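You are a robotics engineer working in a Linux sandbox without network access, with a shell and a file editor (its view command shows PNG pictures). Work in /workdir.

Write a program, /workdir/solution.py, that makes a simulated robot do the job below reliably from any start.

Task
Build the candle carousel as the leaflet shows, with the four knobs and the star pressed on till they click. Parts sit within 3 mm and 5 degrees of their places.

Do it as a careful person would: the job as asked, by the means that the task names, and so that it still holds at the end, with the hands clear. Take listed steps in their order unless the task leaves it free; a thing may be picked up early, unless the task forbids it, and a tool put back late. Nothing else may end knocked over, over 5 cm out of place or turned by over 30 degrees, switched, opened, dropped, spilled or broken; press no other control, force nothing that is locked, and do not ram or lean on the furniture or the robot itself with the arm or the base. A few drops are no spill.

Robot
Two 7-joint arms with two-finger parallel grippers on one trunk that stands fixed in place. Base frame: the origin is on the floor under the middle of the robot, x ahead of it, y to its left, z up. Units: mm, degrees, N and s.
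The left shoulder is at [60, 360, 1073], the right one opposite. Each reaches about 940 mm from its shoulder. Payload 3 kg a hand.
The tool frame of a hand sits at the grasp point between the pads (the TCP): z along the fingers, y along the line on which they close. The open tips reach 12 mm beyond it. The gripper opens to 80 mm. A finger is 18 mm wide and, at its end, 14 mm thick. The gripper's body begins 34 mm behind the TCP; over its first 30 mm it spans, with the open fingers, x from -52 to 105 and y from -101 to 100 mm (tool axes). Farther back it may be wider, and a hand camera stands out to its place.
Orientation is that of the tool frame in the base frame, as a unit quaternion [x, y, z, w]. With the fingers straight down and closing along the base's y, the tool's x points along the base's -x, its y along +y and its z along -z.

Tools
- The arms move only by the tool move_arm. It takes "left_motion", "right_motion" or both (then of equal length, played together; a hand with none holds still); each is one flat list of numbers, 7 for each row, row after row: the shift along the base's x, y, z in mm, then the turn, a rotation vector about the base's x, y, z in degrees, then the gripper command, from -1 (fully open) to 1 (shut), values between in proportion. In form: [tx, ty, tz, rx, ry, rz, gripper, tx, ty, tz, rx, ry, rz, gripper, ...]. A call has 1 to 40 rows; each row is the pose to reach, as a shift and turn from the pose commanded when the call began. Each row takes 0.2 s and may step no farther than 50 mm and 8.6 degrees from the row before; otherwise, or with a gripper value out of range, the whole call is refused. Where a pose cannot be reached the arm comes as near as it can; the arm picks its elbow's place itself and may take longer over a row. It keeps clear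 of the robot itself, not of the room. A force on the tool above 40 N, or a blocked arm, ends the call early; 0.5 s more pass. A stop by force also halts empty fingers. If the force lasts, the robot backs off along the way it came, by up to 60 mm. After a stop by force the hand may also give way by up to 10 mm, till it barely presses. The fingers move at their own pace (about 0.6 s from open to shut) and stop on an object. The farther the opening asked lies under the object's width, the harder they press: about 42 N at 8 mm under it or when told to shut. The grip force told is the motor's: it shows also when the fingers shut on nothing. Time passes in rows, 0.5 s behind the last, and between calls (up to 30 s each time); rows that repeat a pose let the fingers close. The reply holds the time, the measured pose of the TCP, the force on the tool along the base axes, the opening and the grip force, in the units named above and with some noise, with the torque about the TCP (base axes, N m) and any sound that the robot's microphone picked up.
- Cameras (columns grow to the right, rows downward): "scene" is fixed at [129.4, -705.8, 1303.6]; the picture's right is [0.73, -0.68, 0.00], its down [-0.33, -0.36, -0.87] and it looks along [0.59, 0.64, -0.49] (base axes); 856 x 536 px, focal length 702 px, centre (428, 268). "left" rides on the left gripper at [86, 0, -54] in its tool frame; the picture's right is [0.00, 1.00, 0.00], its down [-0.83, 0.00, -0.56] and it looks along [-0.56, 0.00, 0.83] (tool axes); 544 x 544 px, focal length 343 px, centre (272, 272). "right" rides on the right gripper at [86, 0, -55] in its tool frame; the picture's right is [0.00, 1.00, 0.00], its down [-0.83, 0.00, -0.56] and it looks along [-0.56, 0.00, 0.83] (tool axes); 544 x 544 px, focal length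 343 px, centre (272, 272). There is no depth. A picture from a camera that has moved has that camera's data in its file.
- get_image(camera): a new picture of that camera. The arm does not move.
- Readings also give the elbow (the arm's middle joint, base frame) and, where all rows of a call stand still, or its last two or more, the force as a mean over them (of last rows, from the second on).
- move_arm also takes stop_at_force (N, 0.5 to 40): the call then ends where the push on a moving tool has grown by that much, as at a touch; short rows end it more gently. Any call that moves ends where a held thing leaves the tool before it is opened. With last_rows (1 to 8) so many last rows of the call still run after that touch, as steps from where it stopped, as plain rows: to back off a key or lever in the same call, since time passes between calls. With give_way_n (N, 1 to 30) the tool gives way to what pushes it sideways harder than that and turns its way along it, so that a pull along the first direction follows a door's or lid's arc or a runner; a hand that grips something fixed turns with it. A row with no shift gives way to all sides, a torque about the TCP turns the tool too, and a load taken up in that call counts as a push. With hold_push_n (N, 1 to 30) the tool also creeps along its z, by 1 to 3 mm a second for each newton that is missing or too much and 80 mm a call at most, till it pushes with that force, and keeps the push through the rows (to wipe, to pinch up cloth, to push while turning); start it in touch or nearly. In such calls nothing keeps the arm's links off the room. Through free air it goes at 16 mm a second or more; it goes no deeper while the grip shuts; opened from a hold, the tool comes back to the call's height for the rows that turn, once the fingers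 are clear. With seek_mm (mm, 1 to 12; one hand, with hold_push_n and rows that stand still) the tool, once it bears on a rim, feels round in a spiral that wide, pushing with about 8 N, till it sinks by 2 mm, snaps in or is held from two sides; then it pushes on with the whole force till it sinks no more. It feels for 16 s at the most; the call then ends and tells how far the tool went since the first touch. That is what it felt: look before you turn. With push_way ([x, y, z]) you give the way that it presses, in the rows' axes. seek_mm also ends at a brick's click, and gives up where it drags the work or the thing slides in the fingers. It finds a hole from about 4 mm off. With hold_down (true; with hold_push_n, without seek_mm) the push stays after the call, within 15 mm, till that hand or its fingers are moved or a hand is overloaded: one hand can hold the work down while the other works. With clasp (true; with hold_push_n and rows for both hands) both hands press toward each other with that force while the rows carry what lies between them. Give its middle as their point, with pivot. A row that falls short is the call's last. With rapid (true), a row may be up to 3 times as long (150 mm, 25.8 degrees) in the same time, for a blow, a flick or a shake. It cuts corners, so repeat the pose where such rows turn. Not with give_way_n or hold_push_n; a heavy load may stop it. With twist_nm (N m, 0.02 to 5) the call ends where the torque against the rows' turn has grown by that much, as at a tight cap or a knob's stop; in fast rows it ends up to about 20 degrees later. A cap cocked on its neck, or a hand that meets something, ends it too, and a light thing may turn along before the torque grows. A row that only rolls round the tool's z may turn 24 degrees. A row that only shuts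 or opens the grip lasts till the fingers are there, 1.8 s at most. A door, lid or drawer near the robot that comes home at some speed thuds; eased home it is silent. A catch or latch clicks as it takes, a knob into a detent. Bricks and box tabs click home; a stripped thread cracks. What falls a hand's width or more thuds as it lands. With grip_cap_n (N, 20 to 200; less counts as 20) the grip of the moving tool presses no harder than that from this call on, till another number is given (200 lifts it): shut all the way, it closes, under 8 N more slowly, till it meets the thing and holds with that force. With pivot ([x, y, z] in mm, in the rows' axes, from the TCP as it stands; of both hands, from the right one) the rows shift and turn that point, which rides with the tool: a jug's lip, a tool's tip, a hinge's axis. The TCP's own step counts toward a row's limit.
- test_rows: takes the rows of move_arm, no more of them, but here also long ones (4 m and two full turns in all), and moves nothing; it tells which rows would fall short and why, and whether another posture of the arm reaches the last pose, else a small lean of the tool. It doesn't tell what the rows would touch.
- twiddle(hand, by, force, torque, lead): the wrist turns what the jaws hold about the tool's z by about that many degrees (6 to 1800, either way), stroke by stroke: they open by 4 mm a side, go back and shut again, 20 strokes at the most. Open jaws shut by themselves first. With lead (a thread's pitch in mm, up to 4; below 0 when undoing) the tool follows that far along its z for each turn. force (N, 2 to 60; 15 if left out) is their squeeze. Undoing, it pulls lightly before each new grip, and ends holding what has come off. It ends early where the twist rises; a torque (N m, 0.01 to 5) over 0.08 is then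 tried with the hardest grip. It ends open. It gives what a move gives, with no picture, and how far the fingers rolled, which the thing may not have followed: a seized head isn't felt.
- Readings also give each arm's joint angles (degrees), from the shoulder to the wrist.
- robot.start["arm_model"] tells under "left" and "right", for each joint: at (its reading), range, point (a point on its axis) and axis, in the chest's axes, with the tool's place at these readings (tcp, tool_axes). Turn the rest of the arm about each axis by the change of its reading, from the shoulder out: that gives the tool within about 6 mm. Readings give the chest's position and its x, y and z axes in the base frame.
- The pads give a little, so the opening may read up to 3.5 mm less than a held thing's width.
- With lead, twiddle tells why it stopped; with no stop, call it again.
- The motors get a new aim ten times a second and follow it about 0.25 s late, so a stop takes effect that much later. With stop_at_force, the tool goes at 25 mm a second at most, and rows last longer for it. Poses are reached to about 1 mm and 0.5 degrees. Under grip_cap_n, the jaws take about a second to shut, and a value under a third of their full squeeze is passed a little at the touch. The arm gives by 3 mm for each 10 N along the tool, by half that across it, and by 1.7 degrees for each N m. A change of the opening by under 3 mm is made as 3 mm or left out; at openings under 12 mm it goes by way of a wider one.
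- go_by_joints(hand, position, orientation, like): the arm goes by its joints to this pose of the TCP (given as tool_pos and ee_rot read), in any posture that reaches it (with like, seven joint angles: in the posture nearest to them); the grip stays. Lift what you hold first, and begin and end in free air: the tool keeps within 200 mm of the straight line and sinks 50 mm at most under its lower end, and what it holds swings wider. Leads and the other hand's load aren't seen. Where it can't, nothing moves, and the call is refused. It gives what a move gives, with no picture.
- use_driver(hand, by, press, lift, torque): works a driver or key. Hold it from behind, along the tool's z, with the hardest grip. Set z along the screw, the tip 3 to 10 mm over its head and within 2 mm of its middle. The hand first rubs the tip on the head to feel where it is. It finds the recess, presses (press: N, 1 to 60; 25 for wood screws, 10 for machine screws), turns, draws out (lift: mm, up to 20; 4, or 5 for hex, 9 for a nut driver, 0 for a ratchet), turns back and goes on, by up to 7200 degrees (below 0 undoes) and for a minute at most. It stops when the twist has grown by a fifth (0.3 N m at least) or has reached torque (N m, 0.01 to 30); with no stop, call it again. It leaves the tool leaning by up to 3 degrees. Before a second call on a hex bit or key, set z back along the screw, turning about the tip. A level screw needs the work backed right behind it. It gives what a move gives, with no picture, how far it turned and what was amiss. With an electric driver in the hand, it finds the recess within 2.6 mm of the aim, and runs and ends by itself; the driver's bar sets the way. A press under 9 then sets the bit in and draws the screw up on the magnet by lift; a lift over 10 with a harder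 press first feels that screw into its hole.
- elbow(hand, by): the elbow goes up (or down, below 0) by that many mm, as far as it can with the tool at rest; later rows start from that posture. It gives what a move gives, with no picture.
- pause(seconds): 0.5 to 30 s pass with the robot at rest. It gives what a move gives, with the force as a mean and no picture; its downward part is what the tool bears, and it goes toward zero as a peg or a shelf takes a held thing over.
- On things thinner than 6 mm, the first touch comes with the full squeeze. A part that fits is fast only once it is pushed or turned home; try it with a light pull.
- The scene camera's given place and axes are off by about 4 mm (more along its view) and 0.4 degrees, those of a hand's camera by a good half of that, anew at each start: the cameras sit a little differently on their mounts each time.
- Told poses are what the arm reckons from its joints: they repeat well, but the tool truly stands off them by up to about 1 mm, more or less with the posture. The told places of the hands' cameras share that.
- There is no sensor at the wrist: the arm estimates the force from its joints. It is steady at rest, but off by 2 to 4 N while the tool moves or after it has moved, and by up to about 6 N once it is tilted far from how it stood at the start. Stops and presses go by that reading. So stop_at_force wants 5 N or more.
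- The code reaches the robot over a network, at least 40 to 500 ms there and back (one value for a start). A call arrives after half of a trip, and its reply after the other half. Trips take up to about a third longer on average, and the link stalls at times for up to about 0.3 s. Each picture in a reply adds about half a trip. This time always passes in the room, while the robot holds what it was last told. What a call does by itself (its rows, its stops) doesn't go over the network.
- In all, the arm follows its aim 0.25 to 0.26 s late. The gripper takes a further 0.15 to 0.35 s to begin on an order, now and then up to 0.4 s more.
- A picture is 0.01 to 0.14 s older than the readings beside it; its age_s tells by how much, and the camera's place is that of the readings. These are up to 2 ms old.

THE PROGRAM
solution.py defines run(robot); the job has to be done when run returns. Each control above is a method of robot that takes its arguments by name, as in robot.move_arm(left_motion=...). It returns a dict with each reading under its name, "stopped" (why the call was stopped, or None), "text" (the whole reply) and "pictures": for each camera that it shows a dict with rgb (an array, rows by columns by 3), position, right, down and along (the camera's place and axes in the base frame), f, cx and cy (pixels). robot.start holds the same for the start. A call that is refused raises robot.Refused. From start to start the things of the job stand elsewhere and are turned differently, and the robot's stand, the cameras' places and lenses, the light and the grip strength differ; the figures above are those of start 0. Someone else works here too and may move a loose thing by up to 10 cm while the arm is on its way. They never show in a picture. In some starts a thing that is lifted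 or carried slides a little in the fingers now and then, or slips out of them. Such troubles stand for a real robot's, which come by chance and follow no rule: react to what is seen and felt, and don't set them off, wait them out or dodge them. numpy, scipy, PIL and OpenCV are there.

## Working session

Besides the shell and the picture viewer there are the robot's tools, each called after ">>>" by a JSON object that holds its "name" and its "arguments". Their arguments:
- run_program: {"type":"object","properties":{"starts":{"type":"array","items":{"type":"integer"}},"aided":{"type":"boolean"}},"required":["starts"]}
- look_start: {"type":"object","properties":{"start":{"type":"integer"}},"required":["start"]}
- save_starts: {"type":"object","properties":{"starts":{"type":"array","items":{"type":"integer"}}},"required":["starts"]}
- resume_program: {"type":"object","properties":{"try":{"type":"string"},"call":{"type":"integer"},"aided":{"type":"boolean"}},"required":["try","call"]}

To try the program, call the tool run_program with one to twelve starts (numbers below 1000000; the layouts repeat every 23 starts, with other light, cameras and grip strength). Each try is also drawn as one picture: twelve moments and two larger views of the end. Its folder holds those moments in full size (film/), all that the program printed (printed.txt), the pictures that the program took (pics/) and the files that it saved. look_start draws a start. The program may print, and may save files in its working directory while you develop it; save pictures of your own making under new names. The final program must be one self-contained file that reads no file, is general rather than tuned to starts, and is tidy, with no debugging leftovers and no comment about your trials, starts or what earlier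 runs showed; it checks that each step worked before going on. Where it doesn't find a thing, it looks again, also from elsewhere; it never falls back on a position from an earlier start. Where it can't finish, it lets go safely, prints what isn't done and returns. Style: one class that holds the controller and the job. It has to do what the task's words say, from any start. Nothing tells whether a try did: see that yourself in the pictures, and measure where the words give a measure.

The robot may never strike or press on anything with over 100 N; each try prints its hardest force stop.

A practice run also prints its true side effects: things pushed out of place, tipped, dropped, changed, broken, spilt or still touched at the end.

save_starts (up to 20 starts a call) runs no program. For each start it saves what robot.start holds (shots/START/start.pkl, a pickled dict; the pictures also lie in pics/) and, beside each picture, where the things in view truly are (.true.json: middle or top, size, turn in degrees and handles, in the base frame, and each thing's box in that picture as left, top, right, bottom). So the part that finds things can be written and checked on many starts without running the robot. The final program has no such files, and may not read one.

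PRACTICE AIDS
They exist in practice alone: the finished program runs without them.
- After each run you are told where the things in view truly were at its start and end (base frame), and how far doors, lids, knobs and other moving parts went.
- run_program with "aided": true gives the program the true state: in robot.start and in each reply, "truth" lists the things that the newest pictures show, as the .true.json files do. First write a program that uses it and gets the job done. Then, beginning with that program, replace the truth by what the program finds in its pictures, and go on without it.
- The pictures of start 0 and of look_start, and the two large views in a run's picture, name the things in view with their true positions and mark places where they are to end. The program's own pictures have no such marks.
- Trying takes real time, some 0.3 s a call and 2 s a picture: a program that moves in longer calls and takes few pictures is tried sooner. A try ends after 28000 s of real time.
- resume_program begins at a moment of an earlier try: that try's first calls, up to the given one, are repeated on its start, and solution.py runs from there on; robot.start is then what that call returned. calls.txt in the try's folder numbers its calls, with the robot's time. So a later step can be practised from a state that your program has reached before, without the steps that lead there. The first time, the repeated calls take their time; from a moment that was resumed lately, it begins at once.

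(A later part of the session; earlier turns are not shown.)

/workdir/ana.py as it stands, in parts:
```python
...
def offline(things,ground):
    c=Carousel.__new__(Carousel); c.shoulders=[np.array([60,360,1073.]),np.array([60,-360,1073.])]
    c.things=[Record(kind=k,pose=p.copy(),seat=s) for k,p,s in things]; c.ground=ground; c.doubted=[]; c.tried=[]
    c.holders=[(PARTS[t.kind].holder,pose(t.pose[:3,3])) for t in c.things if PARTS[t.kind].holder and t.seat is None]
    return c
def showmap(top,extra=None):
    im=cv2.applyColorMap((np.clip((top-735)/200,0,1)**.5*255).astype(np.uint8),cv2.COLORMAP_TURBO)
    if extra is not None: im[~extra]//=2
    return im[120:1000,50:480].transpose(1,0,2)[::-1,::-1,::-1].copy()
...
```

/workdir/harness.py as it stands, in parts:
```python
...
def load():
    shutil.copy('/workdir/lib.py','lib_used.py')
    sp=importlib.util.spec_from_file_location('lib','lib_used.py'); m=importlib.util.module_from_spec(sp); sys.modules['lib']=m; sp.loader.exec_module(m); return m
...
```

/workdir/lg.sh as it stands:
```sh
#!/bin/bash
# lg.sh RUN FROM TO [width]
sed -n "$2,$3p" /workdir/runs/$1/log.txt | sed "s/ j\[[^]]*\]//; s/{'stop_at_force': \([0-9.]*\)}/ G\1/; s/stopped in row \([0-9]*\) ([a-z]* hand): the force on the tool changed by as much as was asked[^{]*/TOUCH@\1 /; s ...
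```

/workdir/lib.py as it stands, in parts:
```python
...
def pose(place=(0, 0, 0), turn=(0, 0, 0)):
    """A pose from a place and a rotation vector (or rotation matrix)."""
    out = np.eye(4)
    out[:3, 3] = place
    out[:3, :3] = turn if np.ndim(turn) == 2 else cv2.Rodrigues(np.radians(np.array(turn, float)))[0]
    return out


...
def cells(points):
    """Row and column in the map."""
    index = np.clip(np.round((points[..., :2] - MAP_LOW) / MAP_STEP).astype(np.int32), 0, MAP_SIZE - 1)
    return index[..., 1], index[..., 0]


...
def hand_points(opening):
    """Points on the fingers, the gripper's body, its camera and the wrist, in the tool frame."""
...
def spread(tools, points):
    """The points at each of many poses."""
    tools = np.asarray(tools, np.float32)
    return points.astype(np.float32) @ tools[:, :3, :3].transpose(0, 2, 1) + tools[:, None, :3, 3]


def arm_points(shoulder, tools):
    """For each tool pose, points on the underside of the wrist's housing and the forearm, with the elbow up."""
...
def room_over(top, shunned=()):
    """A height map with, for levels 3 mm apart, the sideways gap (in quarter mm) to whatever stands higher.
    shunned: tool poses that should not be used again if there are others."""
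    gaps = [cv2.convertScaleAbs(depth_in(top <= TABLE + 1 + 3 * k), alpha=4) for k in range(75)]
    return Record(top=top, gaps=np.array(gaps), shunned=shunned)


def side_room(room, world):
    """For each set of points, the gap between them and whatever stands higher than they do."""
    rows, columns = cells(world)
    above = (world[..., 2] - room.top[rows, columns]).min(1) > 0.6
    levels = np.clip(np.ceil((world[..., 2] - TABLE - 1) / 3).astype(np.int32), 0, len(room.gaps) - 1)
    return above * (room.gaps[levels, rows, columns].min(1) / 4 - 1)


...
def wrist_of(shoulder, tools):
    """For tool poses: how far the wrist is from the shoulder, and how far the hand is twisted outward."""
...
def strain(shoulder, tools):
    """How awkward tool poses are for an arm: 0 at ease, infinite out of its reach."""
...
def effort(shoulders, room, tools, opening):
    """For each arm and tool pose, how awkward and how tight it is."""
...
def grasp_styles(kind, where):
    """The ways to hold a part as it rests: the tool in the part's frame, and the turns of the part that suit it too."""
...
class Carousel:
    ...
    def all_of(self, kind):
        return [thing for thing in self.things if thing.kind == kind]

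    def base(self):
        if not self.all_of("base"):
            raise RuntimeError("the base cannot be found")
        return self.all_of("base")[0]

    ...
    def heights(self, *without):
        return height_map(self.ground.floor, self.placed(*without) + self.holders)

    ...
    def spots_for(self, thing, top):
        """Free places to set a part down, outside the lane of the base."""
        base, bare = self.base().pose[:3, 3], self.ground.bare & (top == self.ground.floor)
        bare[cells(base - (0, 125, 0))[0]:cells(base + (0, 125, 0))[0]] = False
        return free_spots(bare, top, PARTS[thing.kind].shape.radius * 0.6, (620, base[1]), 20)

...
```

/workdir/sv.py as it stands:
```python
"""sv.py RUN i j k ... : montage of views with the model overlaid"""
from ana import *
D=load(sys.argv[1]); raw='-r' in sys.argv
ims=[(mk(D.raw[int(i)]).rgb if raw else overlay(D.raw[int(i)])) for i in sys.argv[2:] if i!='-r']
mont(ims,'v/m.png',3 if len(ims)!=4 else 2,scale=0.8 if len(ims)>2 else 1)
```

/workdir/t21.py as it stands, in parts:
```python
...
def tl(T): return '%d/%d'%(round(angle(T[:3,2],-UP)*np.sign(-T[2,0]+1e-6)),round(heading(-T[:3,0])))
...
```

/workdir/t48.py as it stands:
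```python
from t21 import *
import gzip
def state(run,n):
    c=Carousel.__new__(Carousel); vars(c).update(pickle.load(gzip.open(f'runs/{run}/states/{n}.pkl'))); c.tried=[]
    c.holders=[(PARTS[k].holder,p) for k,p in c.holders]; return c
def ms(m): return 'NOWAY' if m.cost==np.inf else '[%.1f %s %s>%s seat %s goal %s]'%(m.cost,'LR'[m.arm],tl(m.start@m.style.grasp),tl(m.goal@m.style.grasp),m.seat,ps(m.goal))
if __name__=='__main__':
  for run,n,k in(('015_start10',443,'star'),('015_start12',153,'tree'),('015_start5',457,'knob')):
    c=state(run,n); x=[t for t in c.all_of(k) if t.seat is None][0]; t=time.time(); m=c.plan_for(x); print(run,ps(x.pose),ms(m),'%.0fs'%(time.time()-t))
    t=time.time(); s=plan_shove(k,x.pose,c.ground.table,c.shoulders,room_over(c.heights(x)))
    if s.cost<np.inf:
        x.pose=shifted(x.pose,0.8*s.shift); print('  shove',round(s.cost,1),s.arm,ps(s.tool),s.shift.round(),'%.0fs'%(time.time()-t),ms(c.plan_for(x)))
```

```bash
cd /workdir && ./lg.sh 021_start34 1300 1314; ./lg.sh 021_start27 1440 1472; ./lg.sh 021_start40 1 2; ./lg.sh 021_start40 20 81; ls runs/021_start40/states; python sv.py 021_start34 $(grep -A12 "STATE call 539" runs/021_start34/log.txt | grep -o "view [0-9]*" | cut -d' ' -f2) $(grep -A12 "STATE call 625" runs/021_start27/log.txt | grep -o "NOTHING")
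```

```text
STATE call 539
> advance star  [1690]
 > inspect star(858.7 143.8 751.4 | t103.9 az17 yaw103.8)  [1690]
  #540 1349s r n22 d(-270.3 -420.1 60.6) -> [449.4, -449.7, 1050.2] F[0.8, 0.0, 2.1] w80.0  
  #541 1355s l n24 d(412.2 -265.9 -251.6) -> [862.4, 183.7, 798.2] F[-3.2, -0.4, 1.0] w80.0  
    view 162 (862.0 184.0 798.6 | t143.8 az-59 yaw120.2)
  #543 1358s l n15 d(-7.0 -26.2 13.9) -> [855.2, 157.4, 812.5] F[-1.9, -1.2, 1.2] w80.0  
    view 163 (855.1 157.5 812.9 | t155.9 az-15 yaw164.8)
   = star(859.4 143.3 750.8 | t103.2 az17 yaw103.7)
 < plan_for nomove
 > shove star(859.4 143.3 750.8 | t103.2 az17 yaw103.7)  [1707]
!! shove: RuntimeError('there is no way to take the star')
!! advance: RuntimeError('there is no way to take the star')
STATE call 625
> advance star  [2339]
 > inspect star(629.0 311.6 749.8 | t93.3 az98 yaw-170.8)  [2339]
  #626 1804s l n19 d(-84.6 271.6 -155.7) -> [625.2, 335.1, 813.5] F[-0.3, 1.3, 0.8] w80.0  
    view 187 (625.5 335.6 813.3 | t179.9 az-173 yaw-165.1)
  #628 1809s l n16 d(0.4 0.2 -0.1) -> [625.9, 336.2, 813.5] F[0.5, 0.8, -0.5] w80.0  
    view 188 (625.9 336.3 813.5 | t179.8 az104 yaw120.2)
   = star(628.6 311.6 748.4 | t93.6 az99 yaw-170.1)
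 < plan_for nomove
 > shove star(628.6 311.6 748.4 | t93.6 az99 yaw-170.1)  [2349]
  #630 1816s l n14 d(1.1 31.2 -30.6) -> [626.9, 366.9, 782.7] F[-0.9, 1.3, 1.0] w0.0  
  #631 1819s l n11 d(0.1 0.5 -19.8) G6 -> [627.8, 366.9, 763.0] F[-0.1, 1.0, 1.0] w0.0  
  #632 1826s l n30 d(-0.8 -35.5 -0.1) G8 -> [626.2, 331.1, 762.1] F[-1.0, 1.4, 0.9] w0.0  
  #633 1828s l n4 d(0.0 0.0 30.0) -> [626.2, 332.0, 793.1] F[-0.1, 1.3, 0.0] w0.0  
STATE call 633
> advance star  [2361]
 > inspect star(628.0 282.6 748.4 | t93.6 az99 yaw-170.1)  [2361]
  #634 1830s l n8 d(-1.9 -25.8 18.8) -> [624.9, 306.1, 811.7] F[0.0, 2.3, -0.2] w80.0  
    view 189 (624.8 306.5 811.7 | t179.8 az-44 yaw-164.9)
  #636 1835s l n16 d(-0.6 0.1 0.2) -> [624.4, 306.1, 811.7] F[-2.0, 1.0, 0.7] w80.0  
    view 190 (624.4 306.2 811.6 | t179.5 az132 yaw120.0)
   = star(628.0 287.7 749.9 | t100.4 az99 yaw-168.4)
 < plan_for nomove
 > shove star(628.0 287.7 749.9 | t100.4 az99 yaw-168.4)  [2368]
  #638 1841s l n14 d(1.9 37.1 -27.5) -> [625.8, 343.7, 784.0] F[-0.6, 0.6, 0.4] w0.0  
  #639 1844s l n11 d(0.5 -0.5 -19.8) G6 -> [626.3, 342.8, 764.1] F[-0.2, 0.5, 0.6] w0.0  
  #640 1851s l n30 d(-0.0 -35.6 0.1) G8 -> [626.8, 307.2, 764.8] F[-0.8, 1.1, 1.3] w0.0  
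  #641 1853s l n4 d(0.0 0.0 30.0) -> [626.4, 307.0, 794.5] F[-0.2, 1.0, 0.4] w0.0  
STATE call 641
> free_hands   [0]
> take_stock   [0]
   stock brace(793.5 -332.4 755.8 | t0.3 az-6 yaw44.4) seat None
   stock spindle(803.5 170.3 752.0 | t0.2 az0 yaw0.0) seat None
   stock pillar(780.1 -160.0 750.3 | t0.3 az-165 yaw-0.0) seat None
   stock pillar(840.0 -160.9 750.2 | t0.1 az152 yaw0.0) seat None
   stock pillar(779.3 -214.9 744.2 | t0.2 az-132 yaw-0.0) seat None
   stock pillar(837.3 -216.5 744.1 | t1.1 az15 yaw-0.0) seat None
   stock candle(684.6 -234.9 748.8 | t0.7 az-170 yaw-0.0) seat None
   stock candle(683.4 -301.2 748.4 | t0.2 az124 yaw0.0) seat None
   stock candle(682.7 -367.0 748.3 | t0.2 az-146 yaw-0.0) seat None
   stock candle(684.7 -169.1 748.6 | t0.3 az164 yaw0.0) seat None
   stock tree(707.9 145.1 748.6 | t70.7 az-98 yaw-7.4) seat None
   stock tree(682.0 290.4 748.8 | t1.5 az135 yaw0.0) seat None
   stock tree(580.9 305.6 748.4 | t0.8 az173 yaw0.0) seat None
   stock star(577.7 213.6 759.0 | t101.6 az71 yaw162.4) seat None
   stock knob(618.6 -283.2 748.7 | t1.5 az-132 yaw-40.0) seat None
   stock knob(649.1 -359.6 749.0 | t3.1 az-167 yaw-65.9) seat None
   stock knob(794.2 -89.8 750.1 | t85.7 az-171 yaw-81.1) seat None
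   stock knob(646.9 -408.1 748.6 | t3.4 az58 yaw131.2) seat None
> draw_base_near   [179]
 > working_place   [179]
 < working_place [640.    3.  740.7]
 > clear_lane [640.    3.  740.7]  [179]
  > inspect tree(707.9 145.1 748.6 | t70.7 az-98 yaw-7.4)  [179]
  #27 87s r n22 d(-270.6 -419.7 60.3) -> [450.1, -450.1, 1050.5] F[-0.1, -0.2, 0.5] w80.0  
  #28 91s l n17 d(237.8 -309.8 -185.9) -> [688.4, 140.1, 864.8] F[0.5, -0.2, 1.1] w80.0  
  #29 93s l n5 d(16.0 -20.3 -42.3) -> [704.6, 120.5, 822.5] F[0.0, -0.5, 1.0] w80.0  
    view 12 (704.5 120.4 822.6 | t179.9 az-104 yaw75.2)
  #31 98s l n17 d(-0.2 -0.7 -0.0) -> [704.7, 120.0, 822.3] F[-0.2, -0.3, 1.3] w80.0  
    view 13 (704.4 119.8 822.5 | t179.8 az-136 yaw150.1)
   = tree(708.8 145.5 748.3 | t71.9 az-98 yaw-7.7)
  > pick tree(708.8 145.5 748.3 | t71.9 az-98 yaw-7.7) [213]
  #33 107s l n20 d(1.3 6.7 -35.6) -> [705.6, 126.6, 786.8] F[0.6, -1.4, 1.2] w41.0  
    view 14 (705.7 126.0 787.0 | t160.0 az80 yaw82.6)
  #35 111s l n13 d(0.4 0.1 -28.6) G6 -> [705.7, 126.6, 758.4] F[1.1, -1.6, -0.8] w41.0  
  #36 112s l n3 d(0.0 0.0 0.0) -> [705.7, 126.6, 758.5] F[1.2, -1.5, -0.8] w23.8  
     fit pick 0.53/731 (708.8 145.5 748.3 | t72.0 az-98 yaw-7.6) d[-0.  0.  0.]
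  #37 114s l n6 d(0.0 0.0 22.0) -> [705.7, 126.3, 780.6] F[0.1, -0.5, -1.7] w23.8  
  > set_down left (619.5 -153.9 749.2 | t8.0 az-75 yaw15.0)  [224]
  #38 119s l n18 d(-86.4 -279.4 24.0) -> [619.8, -153.1, 804.1] F[-1.8, 1.2, 4.3] w23.8  
    view 15 (619.7 -152.7 804.4 | t136.2 az-75 yaw105.3)
     fit measure_held 0.47/825 (621.5 -158.6 783.6 | t5.3 az-68 yaw15.1) d[ 2.8 -9.5  0.5]
   < measure_held True
  #40 124s l n15 d(-2.1 4.5 -35.0) G6.0 -> [618.0, -148.5, 771.8] F[-0.9, 0.2, 7.0] w23.8  
  #41 125s l n3 d(0.0 0.0 0.0) -> [617.5, -148.5, 769.3] F[-2.7, 0.6, 3.2] w40.8  
   < let_go (619.9 -153.8 750.9 | t7.8 az-76 yaw15.1)
  #42 127s l n5 d(0.0 0.0 40.0) -> [617.4, -148.8, 809.2] F[-3.1, -0.3, 2.6] w40.8  
  > inspect knob(794.2 -89.8 750.1 | t85.7 az-171 yaw-81.1)  [240]
  #43 134s l n28 d(-167.4 598.8 240.8) -> [450.0, 450.0, 1050.4] F[-0.6, -0.3, 1.1] w40.8  
  #44 139s r n24 d(322.4 365.0 -236.0) -> [771.9, -85.1, 813.8] F[-1.4, 0.4, 0.8] w80.0  
    view 16 (771.5 -85.1 813.4 | t168.3 az-30 yaw150.1)
  #46 144s r n17 d(-2.1 5.4 20.3) -> [770.1, -79.4, 834.2] F[0.3, -1.8, -1.4] w80.0  
  #47 147s r n13 d(-1.9 3.5 -22.2) -> [768.0, -76.1, 812.1] F[-0.2, -1.1, 0.2] w80.0  
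    view 17 (767.6 -76.1 811.8 | t160.1 az-46 yaw-45.1)
   = knob(795.4 -89.3 749.5 | t85.6 az-167 yaw-76.9)
  > shove knob(795.4 -89.3 749.5 | t85.6 az-167 yaw-76.9)  [256]
!! shove: RuntimeError('there is no way to take the knob')
!! clear_lane: RuntimeError('there is no way to take the knob')
!! draw_base_near: RuntimeError('there is no way to take the knob')ls: cannot access 'runs/021_start40/states': No such file or directory
```

View /workdir/v/m.png

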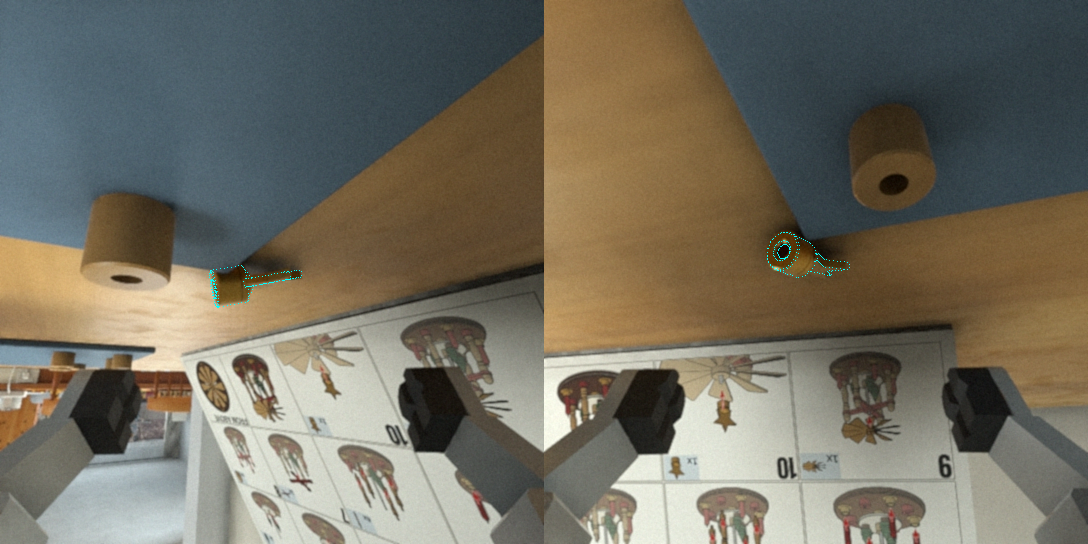

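```bash
cd /workdir && grep "stock star" runs/021_start34/log.txt | uniq | head -5; grep "stock star" runs/021_start27/log.txt | head -3; cat > t60.py <<'E'
from t48 import *
def dbg(c,x):
    top=c.heights(x); room=room_over(top); p=x.pose; print(x.kind,ps(p),'spots',len(c.spots_for(x,top)),'floor',top[cells(p[:3,3])])
    for st in grasp_styles(x.kind,p):
        T=p@st.turns@st.grasp; g=side_room(room,spread(T,hand_points(st.opening))); e=effort(c.shoulders,room,T,st.opening)
        print('   ',tl(T[0]),st.opening,'gap %.1f'%g.max(),e.min(1).round(1),'low %.1f'%spread(T[:1],hand_points(st.opening))[...,2].min(),end=';')
    print()
def crop(c,x,half=90):
    top=c.heights(); r,k=cells(x.pose[:3,3]); h=int(half/1.5); t=top[r-h:r+h,k-h:k+h]
    im=cv2.applyColorMap((np.clip((t-738)/60,0,1)**.6*255).astype(np.uint8),cv2.COLORMAP_TURBO).transpose(1,0,2)[::-1,::-1]
    return cv2.resize(im,(400,400),interpolation=cv2.INTER_NEAREST)
if __name__=='__main__':
    ims=[]
    for run,n in(('021_start34',569),('021_start27',633),('021_start27',649)):
        c=state(run,n); x=c.all_of('star')[0]; dbg(c,x); ims.append(crop(c,x))
    D=load('021_start40'); c=offline(*D.stocks[1]); x=c.all_of('knob')[2]; dbg(c,x); ims.append(crop(c,x))
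    cv2.imwrite('v/m.png',np.hstack(ims))
E
python t60.py
```

```text
   stock star(857.6 146.0 751.8 | t102.7 az11 yaw100.8) seat None
   stock star(858.7 143.8 751.4 | t103.9 az17 yaw103.8) seat None
   stock star(859.4 143.3 750.8 | t103.2 az17 yaw103.7) seat None
   stock star(859.1 143.3 750.9 | t103.2 az17 yaw103.6) seat None
   stock star(859.6 143.1 750.8 | t102.8 az18 yaw104.5) seat None
   stock star(629.0 311.6 749.8 | t93.3 az98 yaw-170.8) seat None
   stock star(629.0 311.6 749.8 | t93.3 az98 yaw-170.8) seat None
   stock star(629.0 311.6 749.8 | t93.3 az98 yaw-170.8) seat None
star (859.4 143.3 750.8 | t103.2 az17 yaw103.7) spots 20 floor 740.0
    -45/-163 45 gap -0.0 [inf inf] low 741.6;    -45/-163 38 gap -0.0 [inf inf] low 741.6;    -32/-163 45 gap 12.5 [inf inf] low 741.6;    -32/-163 38 gap 14.0 [inf inf] low 741.6;    -20/-163 45 gap 9.5 [inf inf] low 741.6;    -20/-163 38 gap 11.0 [inf inf] low 741.6;    -10/-163 45 gap 8.0 [inf inf] low 741.6;    -10/-163 38 gap 9.5 [inf inf] low 741.6;    0/-163 45 gap 6.5 [inf inf] low 741.6;    0/-163 38 gap 8.0 [inf inf] low 741.6;    10/-163 45 gap -0.0 [inf inf] low 741.6;    10/-163 38 gap -0.0 [inf inf] low 741.6;    18/-163 45 gap -0.0 [inf inf] low 741.6;    18/-163 38 gap -0.0 [inf inf] low 741.6;    25/-163 45 gap -0.0 [inf inf] low 741.6;    25/-163 38 gap -0.0 [inf inf] low 741.6;    30/-163 45 gap -0.0 [inf inf] low 741.6;    30/-163 38 gap -0.0 [inf inf] low 741.6;    34/-163 45 gap -0.0 [inf inf] low 741.6;    34/-163 38 gap -0.0 [inf inf] low 741.6;    -45/17 45 gap -0.0 [inf inf] low 741.6;    -45/17 38 gap -0.0 [inf inf] low 741.6;    -32/17 45 gap 0.0 [inf inf] low 741.6;    -32/17 38 gap 0.0 [inf inf] low 741.6;    -20/17 45 gap 9.5 [inf inf] low 741.6;    -20/17 38 gap 11.0 [inf inf] low 741.6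;    -10/17 45 gap 5.0 [inf inf] low 741.6;    -10/17 38 gap 6.5 [inf inf] low 741.6;    0/17 45 gap 6.5 [inf inf] low 741.6;    0/17 38 gap 8.0 [inf inf] low 741.6;    10/17 45 gap 8.0 [inf inf] low 741.6;    10/17 38 gap 9.5 [inf inf] low 741.6;    18/17 45 gap 9.5 [inf inf] low 741.6;    18/17 38 gap 11.0 [inf inf] low 741.6;    25/17 45 gap 11.0 [inf inf] low 741.6;    25/17 38 gap 12.5 [inf inf] low 741.6;    30/17 45 gap 12.5 [inf inf] low 741.6;    30/17 38 gap 12.5 [inf inf] low 741.6;    34/17 45 gap 6.5 [inf inf] low 741.6;    34/17 38 gap 6.5 [inf inf] low 741.6;
star (628.0 282.6 748.4 | t93.6 az99 yaw-170.1) spots 20 floor 740.0
    -45/-81 45 gap -0.0 [inf inf] low 744.1;    -45/-81 38 gap -0.0 [inf inf] low 744.1;    -32/-81 45 gap -0.0 [inf inf] low 744.1;    -32/-81 38 gap -0.0 [inf inf] low 744.1;    -20/-81 45 gap -0.0 [inf inf] low 744.1;    -20/-81 38 gap -0.0 [inf inf] low 744.1;    -10/-81 45 gap -0.0 [inf inf] low 744.1;    -10/-81 38 gap -0.0 [inf inf] low 744.1;    0/-81 45 gap -0.0 [inf inf] low 744.1;    0/-81 38 gap -0.0 [inf inf] low 744.1;    10/-81 45 gap -0.0 [inf inf] low 744.1;    10/-81 38 gap -0.0 [inf inf] low 744.1;    18/-81 45 gap -0.0 [inf inf] low 744.1;    18/-81 38 gap -0.0 [inf inf] low 744.1;    25/-81 45 gap -0.0 [inf inf] low 744.1;    25/-81 38 gap -0.0 [inf inf] low 744.1;    30/-81 45 gap -0.0 [inf inf] low 744.1;    30/-81 38 gap -0.0 [inf inf] low 744.1;    34/-81 45 gap -0.0 [inf inf] low 744.1;    34/-81 38 gap -0.0 [inf inf] low 744.1;    -45/99 45 gap -0.0 [inf inf] low 744.1;    -45/99 38 gap -0.0 [inf inf] low 744.1;    -32/99 45 gap -0.0 [inf inf] low 744.1;    -32/99 38 gap -0.0 [inf inf] low 744.1;    -20/99 45 gap -0.0 [inf inf] low 744.1;    -20/99 38 gap -0.0 [inf inf] low 744.1;    -10/99 45 gap -0.0 [inf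 inf] low 744.1;    -10/99 38 gap -0.0 [inf inf] low 744.1;    0/99 45 gap -0.0 [inf inf] low 744.1;    0/99 38 gap -0.0 [inf inf] low 744.1;    10/99 45 gap -0.0 [inf inf] low 744.1;    10/99 38 gap -0.0 [inf inf] low 744.1;    18/99 45 gap -0.0 [inf inf] low 744.1;    18/99 38 gap -0.0 [inf inf] low 744.1;    25/99 45 gap -0.0 [inf inf] low 744.1;    25/99 38 gap -0.0 [inf inf] low 744.1;    30/99 45 gap -0.0 [inf inf] low 744.1;    30/99 38 gap -0.0 [inf inf] low 744.1;    34/99 45 gap -0.0 [inf inf] low 744.1;    34/99 38 gap -0.0 [inf inf] low 744.1;
star (626.7 250.6 750.0 | t100.8 az106 yaw-162.4) spots 20 floor 740.0
    -45/-74 45 gap -0.0 [inf inf] low 741.9;    -45/-74 38 gap -0.0 [inf inf] low 741.9;    -32/-74 45 gap -0.0 [inf inf] low 741.9;    -32/-74 38 gap -0.0 [inf inf] low 741.9;    -20/-74 45 gap -0.0 [inf inf] low 741.9;    -20/-74 38 gap -0.0 [inf inf] low 741.9;    -10/-74 45 gap -0.0 [inf inf] low 741.9;    -10/-74 38 gap -0.0 [inf inf] low 741.9;    0/-74 45 gap -0.0 [inf inf] low 741.9;    0/-74 38 gap -0.0 [inf inf] low 741.9;    10/-74 45 gap -0.0 [inf inf] low 741.9;    10/-74 38 gap -0.0 [inf inf] low 741.9;    18/-74 45 gap -0.0 [inf inf] low 741.9;    18/-74 38 gap -0.0 [inf inf] low 741.9;    25/-74 45 gap -0.0 [inf inf] low 741.9;    25/-74 38 gap -0.0 [inf inf] low 741.9;    30/-74 45 gap -0.0 [inf inf] low 741.9;    30/-74 38 gap -0.0 [inf inf] low 741.9;    34/-74 45 gap -0.0 [inf inf] low 741.9;    34/-74 38 gap -0.0 [inf inf] low 741.9;    -45/106 45 gap -0.0 [inf inf] low 741.9;    -45/106 38 gap -0.0 [inf inf] low 741.9;    -32/106 45 gap -0.0 [inf inf] low 741.9;    -32/106 38 gap -0.0 [inf inf] low 741.9;    -20/106 45 gap -0.0 [inf inf] low 741.9;    -20/106 38 gap -0.0 [inf inf] low 741.9;    -10/106 45 gap -0.0 [inf inf] low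 741.9;    -10/106 38 gap -0.0 [inf inf] low 741.9;    0/106 45 gap -0.0 [inf inf] low 741.9;    0/106 38 gap -0.0 [inf inf] low 741.9;    10/106 45 gap -0.0 [inf inf] low 741.9;    10/106 38 gap -0.0 [inf inf] low 741.9;    18/106 45 gap -0.0 [inf inf] low 741.9;    18/106 38 gap -0.0 [inf inf] low 741.9;    25/106 45 gap -0.0 [inf inf] low 741.9;    25/106 38 gap -0.0 [inf inf] low 741.9;    30/106 45 gap -0.0 [inf inf] low 741.9;    30/106 38 gap -0.0 [inf inf] low 741.9;    34/106 45 gap -0.0 [inf inf] low 741.9;    34/106 38 gap -0.0 [inf inf] low 741.9;
knob (795.4 -89.3 749.5 | t85.6 az-167 yaw-76.9) spots 20 floor 740.0
    -45/16 35 gap -0.0 [inf inf] low 740.3;    -45/16 28 gap -0.0 [inf inf] low 740.5;    -45/16 35 gap -0.0 [inf inf] low 744.1;    -45/16 28 gap -0.0 [inf inf] low 744.3;    -32/15 35 gap -0.0 [inf inf] low 740.3;    -32/15 28 gap -0.0 [inf inf] low 740.5;    -32/15 35 gap -0.0 [inf inf] low 744.1;    -32/15 28 gap -0.0 [inf inf] low 744.3;    -20/14 35 gap -0.0 [inf inf] low 740.3;    -20/14 28 gap -0.0 [inf inf] low 740.5;    -20/14 35 gap -0.0 [inf inf] low 744.1;    -20/14 28 gap -0.0 [inf inf] low 744.3;    -10/14 35 gap -0.0 [inf inf] low 740.3;    -10/14 28 gap -0.0 [inf inf] low 740.5;    -10/14 35 gap -0.0 [inf inf] low 744.1;    -10/14 28 gap -0.0 [inf inf] low 744.3;    -3/13 35 gap -0.0 [inf inf] low 740.3;    -3/13 28 gap -0.0 [inf inf] low 740.5;    -3/13 35 gap -0.0 [inf inf] low 744.1;    -3/13 28 gap -0.0 [inf inf] low 744.3;    10/13 35 gap -0.0 [inf inf] low 740.3;    10/13 28 gap -0.0 [inf inf] low 740.5;    10/13 35 gap -0.0 [inf inf] low 744.1;    10/13 28 gap -0.0 [inf inf] low 744.3;    18/12 35 gap -0.0 [inf inf] low 740.3;    18/12 28 gap -0.0 [inf inf] low 740.5;    18/12 35 gap -0.0 [inf inf] low 744.1;    18/12 28 gap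 -0.0 [inf inf] low 744.3;    25/12 35 gap -0.0 [inf inf] low 740.3;    25/12 28 gap -0.0 [inf inf] low 740.5;    25/12 35 gap -0.0 [inf inf] low 744.1;    25/12 28 gap -0.0 [inf inf] low 744.3;    30/11 35 gap -0.0 [inf inf] low 740.3;    30/11 28 gap -0.0 [inf inf] low 740.5;    30/11 35 gap -0.0 [inf inf] low 744.1;    30/11 28 gap -0.0 [inf inf] low 744.3;    34/11 35 gap -0.0 [inf inf] low 740.3;    34/11 28 gap -0.0 [inf inf] low 740.5;    34/11 35 gap -0.0 [inf inf] low 744.1;    34/11 28 gap -0.0 [inf inf] low 744.3;    -45/-170 35 gap -0.0 [inf inf] low 740.3;    -45/-170 28 gap -0.0 [inf inf] low 740.5;    -45/-170 35 gap -0.0 [inf inf] low 744.1;    -45/-170 28 gap -0.0 [inf inf] low 744.3;    -32/-169 35 gap -0.0 [inf inf] low 740.3;    -32/-169 28 gap -0.0 [inf inf] low 740.5;    -32/-169 35 gap -0.0 [inf inf] low 744.1;    -32/-169 28 gap -0.0 [inf inf] low 744.3;    -20/-168 35 gap -0.0 [inf inf] low 740.3;    -20/-168 28 gap -0.0 [inf inf] low 740.5;    -20/-168 35 gap -0.0 [inf inf] low 744.1;    -20/-168 28 gap -0.0 [inf inf] low 744.3;    -10/-167 35 gap -0.0 [inf inf] low 740.3;    -10/-167 28 gap -0.0 [inf inf] low 740.5;    -10/-167 35 gap -0.0 [inf inf] low 744.1;    -10/-167 28 gap -0.0 [inf inf] low 744.3;    3/-167 35 gap -0.0 [inf inf] low 740.3;    3/-167 28 gap -0.0 [inf inf] low 740.5;    3/-167 35 gap -0.0 [inf inf] low 744.1;    3/-167 28 gap -0.0 [inf inf] low 744.3;    10/-166 35 gap -0.0 [inf inf] low 740.3;    10/-166 28 gap -0.0 [inf inf] low 740.5;    10/-166 35 gap -0.0 [inf inf] low 744.1;    10/-166 28 gap -0.0 [inf inf] low 744.3;    18/-166 35 gap -0.0 [inf inf] low 740.3;    18/-166 28 gap -0.0 [inf inf] low 740.5;    18/-166 35 gap -0.0 [inf inf] low 744.1;    18/-166 28 gap -0.0 [inf inf] low 744.3;    25/-166 35 gap -0.0 [inf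 inf] low 740.3;    25/-166 28 gap -0.0 [inf inf] low 740.5;    25/-166 35 gap -0.0 [inf inf] low 744.1;    25/-166 28 gap -0.0 [inf inf] low 744.3;    30/-165 35 gap -0.0 [inf inf] low 740.3;    30/-165 28 gap -0.0 [inf inf] low 740.5;    30/-165 35 gap -0.0 [inf inf] low 744.1;    30/-165 28 gap -0.0 [inf inf] low 744.3;    34/-165 35 gap -0.0 [inf inf] low 740.3;    34/-165 28 gap -0.0 [inf inf] low 740.5;    34/-165 35 gap -0.0 [inf inf] low 744.1;    34/-165 28 gap -0.0 [inf inf] low 744.3;
```

View /workdir/v/m.png

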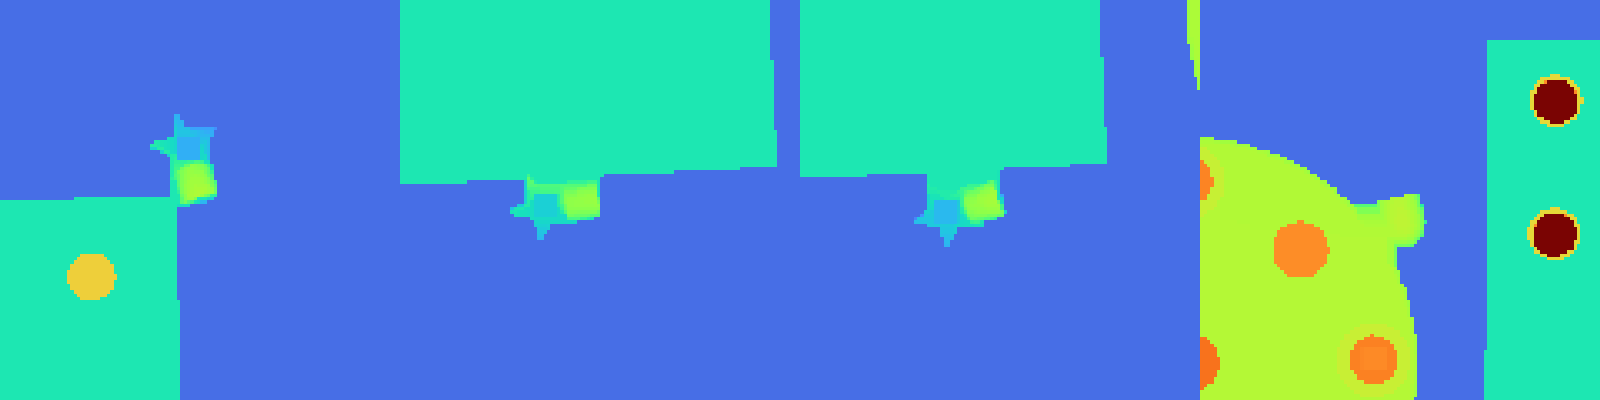

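```bash
cd /workdir && cat > t61.py <<'E'
from t60 import *
c=state('021_start34',569); x=c.all_of('star')[0]; print('base',ps(c.base().pose)); top=c.heights(x); room=room_over(top)
for st in grasp_styles('star',x.pose):
    if st.opening<40: continue
    T=x.pose@st.turns@st.grasp
    print(tl(T[0]),[ (np.round(wrist_of(s,T),0).ravel().tolist(), strain(s,T).round(1), side_room(room,arm_points(s,T)).round(1)) for s in c.shoulders])
cv2.imwrite('v/m.png',showmap(c.heights())[...,::-1])
E
python t61.py; ls runs | tr '\n' ' ' | cut -c1-1500; for r in runs/0*_start11 runs/0*_start2311 runs/0*_start4 runs/0*_start2304; do [ -f $r/log.txt ] && echo $r $(grep -m1 "stock star" $r/log.txt); done
```

```text
base (643.0 -2.5 740.9 | t0.0 az-8 yaw-7.9)
-45/-163 [([691.0, 143.0], array([2.6]), array([28.8])), ([799.0, 162.0], array([inf]), array([-0.]))]
-32/-163 [([704.0, 145.0], array([3.4]), array([3.2])), ([812.0, 163.0], array([inf]), array([-0.]))]
-20/-163 [([723.0, 146.0], array([inf]), array([1.])), ([835.0, 164.0], array([inf]), array([-0.]))]
-10/-163 [([746.0, 148.0], array([inf]), array([11.])), ([860.0, 164.0], array([inf]), array([33.]))]
0/-163 [([773.0, 149.0], array([inf]), array([62.8])), ([891.0, 165.0], array([inf]), array([62.8]))]
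10/-163 [([803.0, 150.0], array([inf]), array([62.8])), ([926.0, 166.0], array([inf]), array([62.8]))]
18/-163 [([829.0, 151.0], array([inf]), array([62.8])), ([955.0, 166.0], array([inf]), array([62.8]))]
25/-163 [([853.0, 152.0], array([inf]), array([62.8])), ([981.0, 166.0], array([inf]), array([62.8]))]
30/-163 [([870.0, 152.0], array([inf]), array([62.8])), ([1000.0, 166.0], array([inf]), array([50.]))]
34/-163 [([883.0, 153.0], array([inf]), array([62.8])), ([1015.0, 167.0], array([inf]), array([35.]))]
-45/17 [([921.0, -26.0], array([inf]), array([43.])), ([1056.0, -13.0], array([inf]), array([-0.]))]
-32/17 [([877.0, -27.0], array([inf]), array([62.8])), ([1008.0, -14.0], array([inf]), array([41.]))]
-20/17 [([836.0, -29.0], array([inf]), array([62.8])), ([962.0, -14.0], array([inf]), array([62.8]))]
-10/17 [([803.0, -30.0], array([inf]), array([62.8])), ([926.0, -14.0], array([inf]), array([62.8]))]
0/17 [([773.0, -31.0], array([inf]), array([62.8])), ([891.0, -15.0], array([inf]), array([62.8]))]
10/17 [([746.0, -32.0], array([inf]), array([11.])), ([860.0, -16.0], array([inf]), array([33.]))]
18/17 [([728.0, -33.0], array([inf]), array([-0.])), ([839.0, -16.0], array([inf]), array([3.2]))]
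25/17 [([714.0, -34.0], array([inf]), array([-0.])), ([824.0, -16.0], array([inf]), array([-0.]))]
30/17 [([706.0, -35.0], array([3.1]), array([0.5])), ([815.0, -17.0], array([inf]), array([-0.]))]
34/17 [([701.0, -35.0], array([2.5]), array([5.2])), ([809.0, -17.0], array([inf]), array([-0.]))]
003_start0 004_start0 005_start0 006_start1 006_start11 006_start19 006_start2 006_start22 006_start4 006_start5 006_start8 007_start2 008_start2 009_start2 009_start2301 009_start2305 009_start2308 009_start2319 009_start2322 010_start2 010_start8 011_start2 011_start5 011_start8 012_start2 013_start2 014_start0 014_start13 014_start3 014_start6 014_start7 014_start9 015_start1 015_start10 015_start12 015_start15 015_start19 015_start5 015_start8 015_start9 016_start0 017_start19 018_start19 019_start19 020_start19 021_start25 021_start27 021_start34 021_start36 021_start37 021_start39 021_start40 021_start45 
```

View /workdir/v/m.png

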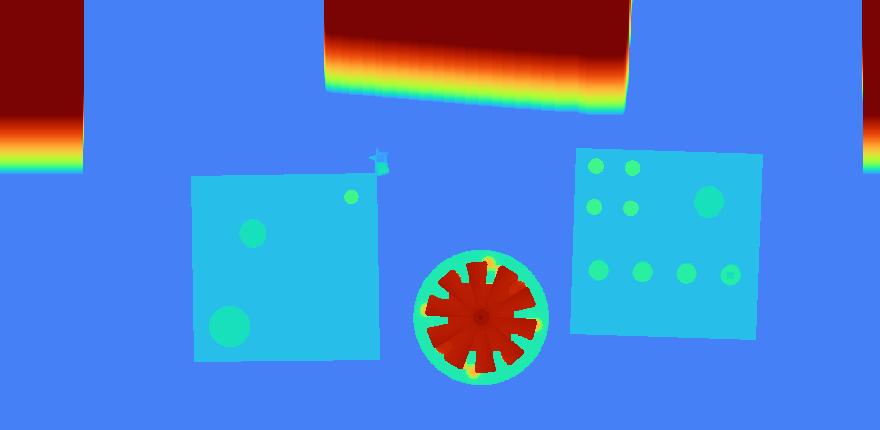

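```bash
cd /workdir && ls runs/021_start36 runs/021_start36/film | head -40; grep -n "> advance star" runs/021_start36/log.txt runs/021_start45/log.txt; tail -3 runs/021_start36/log.txt | cut -c1-200
```

```text
runs/021_start36:
__pycache__
calls.txt
film
film.png
lib_used.py
log.txt
pics
printed.txt
solution.py
states
views.pkl

runs/021_start36/film:
00_0s.png
01_81s.png
02_123s.png
03_204s.png
04_336s.png
05_487s.png
06_753s.png
07_996s.png
08_1233s.png
09_1533s.png
10_1798s.png
11_2183s.png
runs/021_start36/log.txt:1112:> advance star  [1310]
runs/021_start36/log.txt:1141:> advance star  [1341]
runs/021_start36/log.txt:1278:> advance star  [1542]
runs/021_start36/log.txt:1356:> advance star  [1655]
runs/021_start36/log.txt:1425:> advance star  [1763]
runs/021_start36/log.txt:1493:> advance star  [1870]
runs/021_start45/log.txt:1361:> advance star  [1727]
runs/021_start45/log.txt:1378:> advance star  [1755]
runs/021_start45/log.txt:1407:> advance star  [1790]
runs/021_start45/log.txt:1532:> advance star  [2020]
runs/021_start45/log.txt:1623:> advance star  [2177]
runs/021_start45/log.txt:1716:> advance star  [2319]
runs/021_start45/log.txt:1808:> advance star  [2462]
                          ^^^^^^^^^^^^^^^^^^^^^^^^^^^^^^^^^^
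KeyError: 'too many hitches'
```

```bash
cd /workdir && ./lg.sh 021_start36 1112 1200 170; python -c "
import cv2,numpy as np
a=[cv2.imread(sorted(__import__('glob').glob('runs/021_start%d/film/*'%s))[-1]) for s in (36,45)]
print(a[0].shape); cv2.imwrite('v/m.png',np.hstack(a))"
```

```text
> advance star  [1310]
 > inspect star(678.6 301.8 758.7 | t100.3 az-46 yaw42.5)  [1310]
  #421 1027s l n21 d(50.4 280.6 -149.2) -> [695.0, 284.9, 819.1] F[1.7, -2.0, 0.5] w80.0  
    view 118 (694.7 284.9 819.4 | t179.7 az-35 yaw-165.0)
  #423 1031s l n16 d(-0.0 -0.2 0.3) -> [695.2, 283.8, 819.9] F[2.5, -2.1, -1.6] w80.0  
    view 119 (695.0 284.3 820.0 | t179.7 az46 yaw119.9)
   = star(679.5 301.7 758.1 | t101.2 az-46 yaw42.5)
 < plan_for move[9.6 arm0 seatNone open45 pick(699.6 280.9 761.9 | t180.0 az-78 yaw134.0) put(640.8 295.4 765.4 | t172.4 az-118 yaw151.5)]
 > pick star(679.5 301.7 758.1 | t101.2 az-46 yaw42.5) [1321]
  #425 1039s l n7 d(4.4 -2.9 -38.0) -> [699.0, 281.5, 782.1] F[1.2, 1.5, -0.5] w45.0  
    view 120 (699.2 281.7 781.9 | t179.7 az-152 yaw134.1)
  #427 1042s l n12 d(0.6 -0.6 -24.2) G6 -> [699.8, 281.1, 760.3] F[1.1, -0.7, 1.9] w45.1  
  #428 1043s l n3 d(0.0 0.0 0.0) -> [700.7, 281.4, 760.1] F[1.1, 0.2, 4.7] w28.9  
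     fit pick 0.35/698 (679.4 301.7 758.2 | t101.4 az-46 yaw42.7) d[-0.1 -0.   0.1]
  #429 1045s l n6 d(0.0 0.0 22.0) -> [699.8, 281.1, 779.3] F[1.3, -2.3, -2.6] w28.9  
 > set_down left (615.1 308.8 761.6 | t101.0 az-30 yaw60.0)  [1332]
  #430 1048s l n9 d(-59.1 14.1 10.7) -> [640.5, 295.1, 790.4] F[2.3, -1.7, -2.4] w28.9  
    view 121 (640.7 295.2 790.5 | t172.9 az-121 yaw151.2)
     fit measure_held 0.42/838 (613.0 308.5 790.0 | t103.5 az-29 yaw61.7) d[-2.2 -0.5  1.3]
  < measure_held True
  #432 1051s l n13 d(1.8 -0.4 -27.9) G6.0 -> [642.7, 295.0, 763.4] F[1.0, -0.1, -0.3] w28.9 TOUCH@13 
  #433 1053s l n3 d(0.0 0.0 0.0) -> [642.8, 294.7, 763.9] F[0.3, -0.6, 1.2] w44.9  
  < let_go (615.4 308.9 761.5 | t101.0 az-30 yaw60.3)
  #434 1054s l n5 d(0.0 0.0 40.0) -> [642.2, 295.1, 803.9] F[1.5, 1.0, -0.1] w44.9  
STATE call 434
> advance star  [1341]
 > inspect star(615.4 308.9 761.5 | t101.0 az-30 yaw60.3)  [1341]
  #435 1058s l n12 d(-6.4 2.1 18.0) -> [636.6, 296.5, 821.4] F[2.4, 1.0, 3.2] w80.0  
    view 122 (636.4 296.8 821.6 | t179.8 az79 yaw-165.0)
  #437 1062s l n16 d(-0.8 0.7 0.5) -> [635.8, 297.4, 821.9] F[2.2, -2.0, 0.1] w80.0  
    view 123 (635.7 297.8 821.8 | t179.6 az159 yaw119.9)
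   = star(620.8 314.4 758.0 | t100.9 az-31 yaw60.8)
 < plan_for move[3.6 arm0 seat0 open45 pick(645.7 299.5 765.5 | t135.0 az149 yaw149.1) put(642.1 18.4 943.5 | t124.1 az-80 yaw100.2)]
 > pick star(620.8 314.4 758.0 | t100.9 az-31 yaw60.8) [1350]
  #439 1069s l n15 d(9.9 2.1 -36.4) -> [645.5, 300.1, 785.4] F[3.2, 1.0, -0.5] w44.9  
    view 124 (645.8 300.0 785.0 | t135.2 az149 yaw149.0)
  #441 1073s l n12 d(-0.0 -1.0 -23.9) G6 -> [645.7, 299.3, 762.9] F[2.4, 3.1, 4.1] w44.9  
  #442 1074s l n3 d(0.0 0.0 0.0) -> [645.8, 298.8, 762.9] F[1.6, -0.3, 3.5] w28.9  
     fit pick 0.41/608 (620.7 314.0 758.0 | t100.8 az-31 yaw60.6) d[-0.1 -0.3 -0.1]
  #443 1076s l n6 d(0.0 0.0 22.0) -> [645.1, 298.7, 783.4] F[2.3, 0.7, -1.7] w28.9  
 > seat_part left [1361]
  > insert left [1361]
  #444 1081s l n20 d(-2.3 -253.0 197.5) -> [643.8, 46.3, 981.2] F[2.8, -1.6, -2.0] w28.9  
  #445 1082s l n5 d(-1.3 -30.4 1.8) -> [641.6, 16.3, 982.7] F[1.0, -2.1, -1.2] w28.9  
  #446 1083s l n1 d(0.0 0.0 0.0){'hand': 'left', 'by': 300} -> [642.0, 15.0, 982.8] F[1.6, -0.6, -0.2] w28.9  {'left hand out of reach, approached as far as the arm can':
  #447 1084s l n1 d(0.5 0.9 0.2) G7.0 -> [642.5, 16.7, 982.6] F[0.8, -0.6, -1.2] w28.9  
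    view 125 (642.3 17.3 982.5 | t124.2 az-80 yaw100.4)
     fit measure_held 0.51/710 (644.7 5.5 954.9 | t1.1 az-97 yaw1.9) d[ 1.7 -7.6  1.4]
   < measure_held True
    > follow_base .  [1370]
     fit follow_base 0.00/0 (644.4 5.8 740.0 | t0.0 az0 yaw-89.0) d[0. 0. 0.]
    < follow_base True
     fit measure_seat 0.45/3473 (644.3 8.5 893.7 | t0.4 az177 yaw-72.5) d[-0.1  2.7 -0.3]
   < measure_seat (644.1 8.5 916.2 | t0.4 az177 yaw-89.0)
  #449 1087s l n5 d(-0.8 3.7 -20.6) G7.0 -> [641.2, 19.9, 962.6] F[1.2, -2.6, -1.5] w28.9  
  #450 1090s l n19 d(0.5 0.5 -22.6) G7.0 -> [641.8, 20.4, 953.5] F[3.3, -1.7, -0.9] w28.9 TOUCH@10 
  #451 1096s l n2 d(0.0 0.0 0.0){'hold_push_n': 12, 'push_way': [0, 0, -1], 'seek_mm': 4} -> [641.7, 32.7, 924.7] F[4.0, 0.4, 0.7] w28.8 it sank and bears again, or is he
   > push left  [1404]
  #452 1098s l n3 d(0.0 0.0 0.0) -> [641.8, 31.8, 924.4] F[1.3, 0.9, 1.5] w44.9  
  < let_go (644.8 19.6 897.5 | t3.0 az126 yaw1.1)
  #453 1100s l n5 d(0.0 0.0 45.0) -> [642.0, 32.1, 969.2] F[1.4, 1.0, -1.4] w44.9  
    view 126 (641.7 32.5 968.7 | t121.9 az-79 yaw98.5)
  > follow_base .  [1413]
     fit follow_base 0.00/0 (644.4 5.8 740.0 | t0.0 az0 yaw-89.0) d[0. 0. 0.]
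  < follow_base True
  > check_seat star(644.4 5.8 916.5 | t0.0 az0 yaw1.1) .  [1413]
   > stands_at star(644.4 5.8 916.5 | t0.0 az0 yaw1.1) .  [1413]
     fit stands_at 0.09/461 (645.8 7.1 917.1 | t0.9 az-124 yaw93.1) d[1.4 1.3 0.6]
  #455 1106s l n24 d(-192.0 417.9 80.8) -> [449.4, 449.6, 1050.1] F[1.9, 0.2, -2.5] w44.9  
  #456 1108s l n1 d(0.0 0.0 0.0){'hand': 'left', 'position': [450.0, 450.0, 1050.0], 'orientation': [0, 1, 0, 0], 'like': [0, -25, 0, 147, 0, 58, 0]} -> [450.5, 450.3, 10
  #457 1113s r n22 d(193.9 455.4 -44.9) -> [644.2, 5.1, 1005.3] F[-1.5, -1.3, 0.1] w79.8  
    view 127 (644.2 5.3 1005.1 | t179.8 az-163 yaw-165.2)
  #459 1117s r n16 d(0.2 0.7 0.2) -> [644.2, 6.2, 1005.5] F[0.2, -1.3, 0.3] w79.8  
    view 128 (644.2 6.3 1005.3 | t179.7 az98 yaw-89.8)
   > stands_at star(644.4 5.8 916.5 | t0.0 az0 yaw1.1) .  [1425]
     fit stands_at 0.13/684 (645.8 8.6 914.9 | t3.1 az-136 yaw81.3) d[ 1.5  2.8 -1.6]
  < check_seat False
!! seat_part: RuntimeError('the star is not in its seat')
!! advance: RuntimeError('the star is not in its seat')
(400, 640, 3)
```

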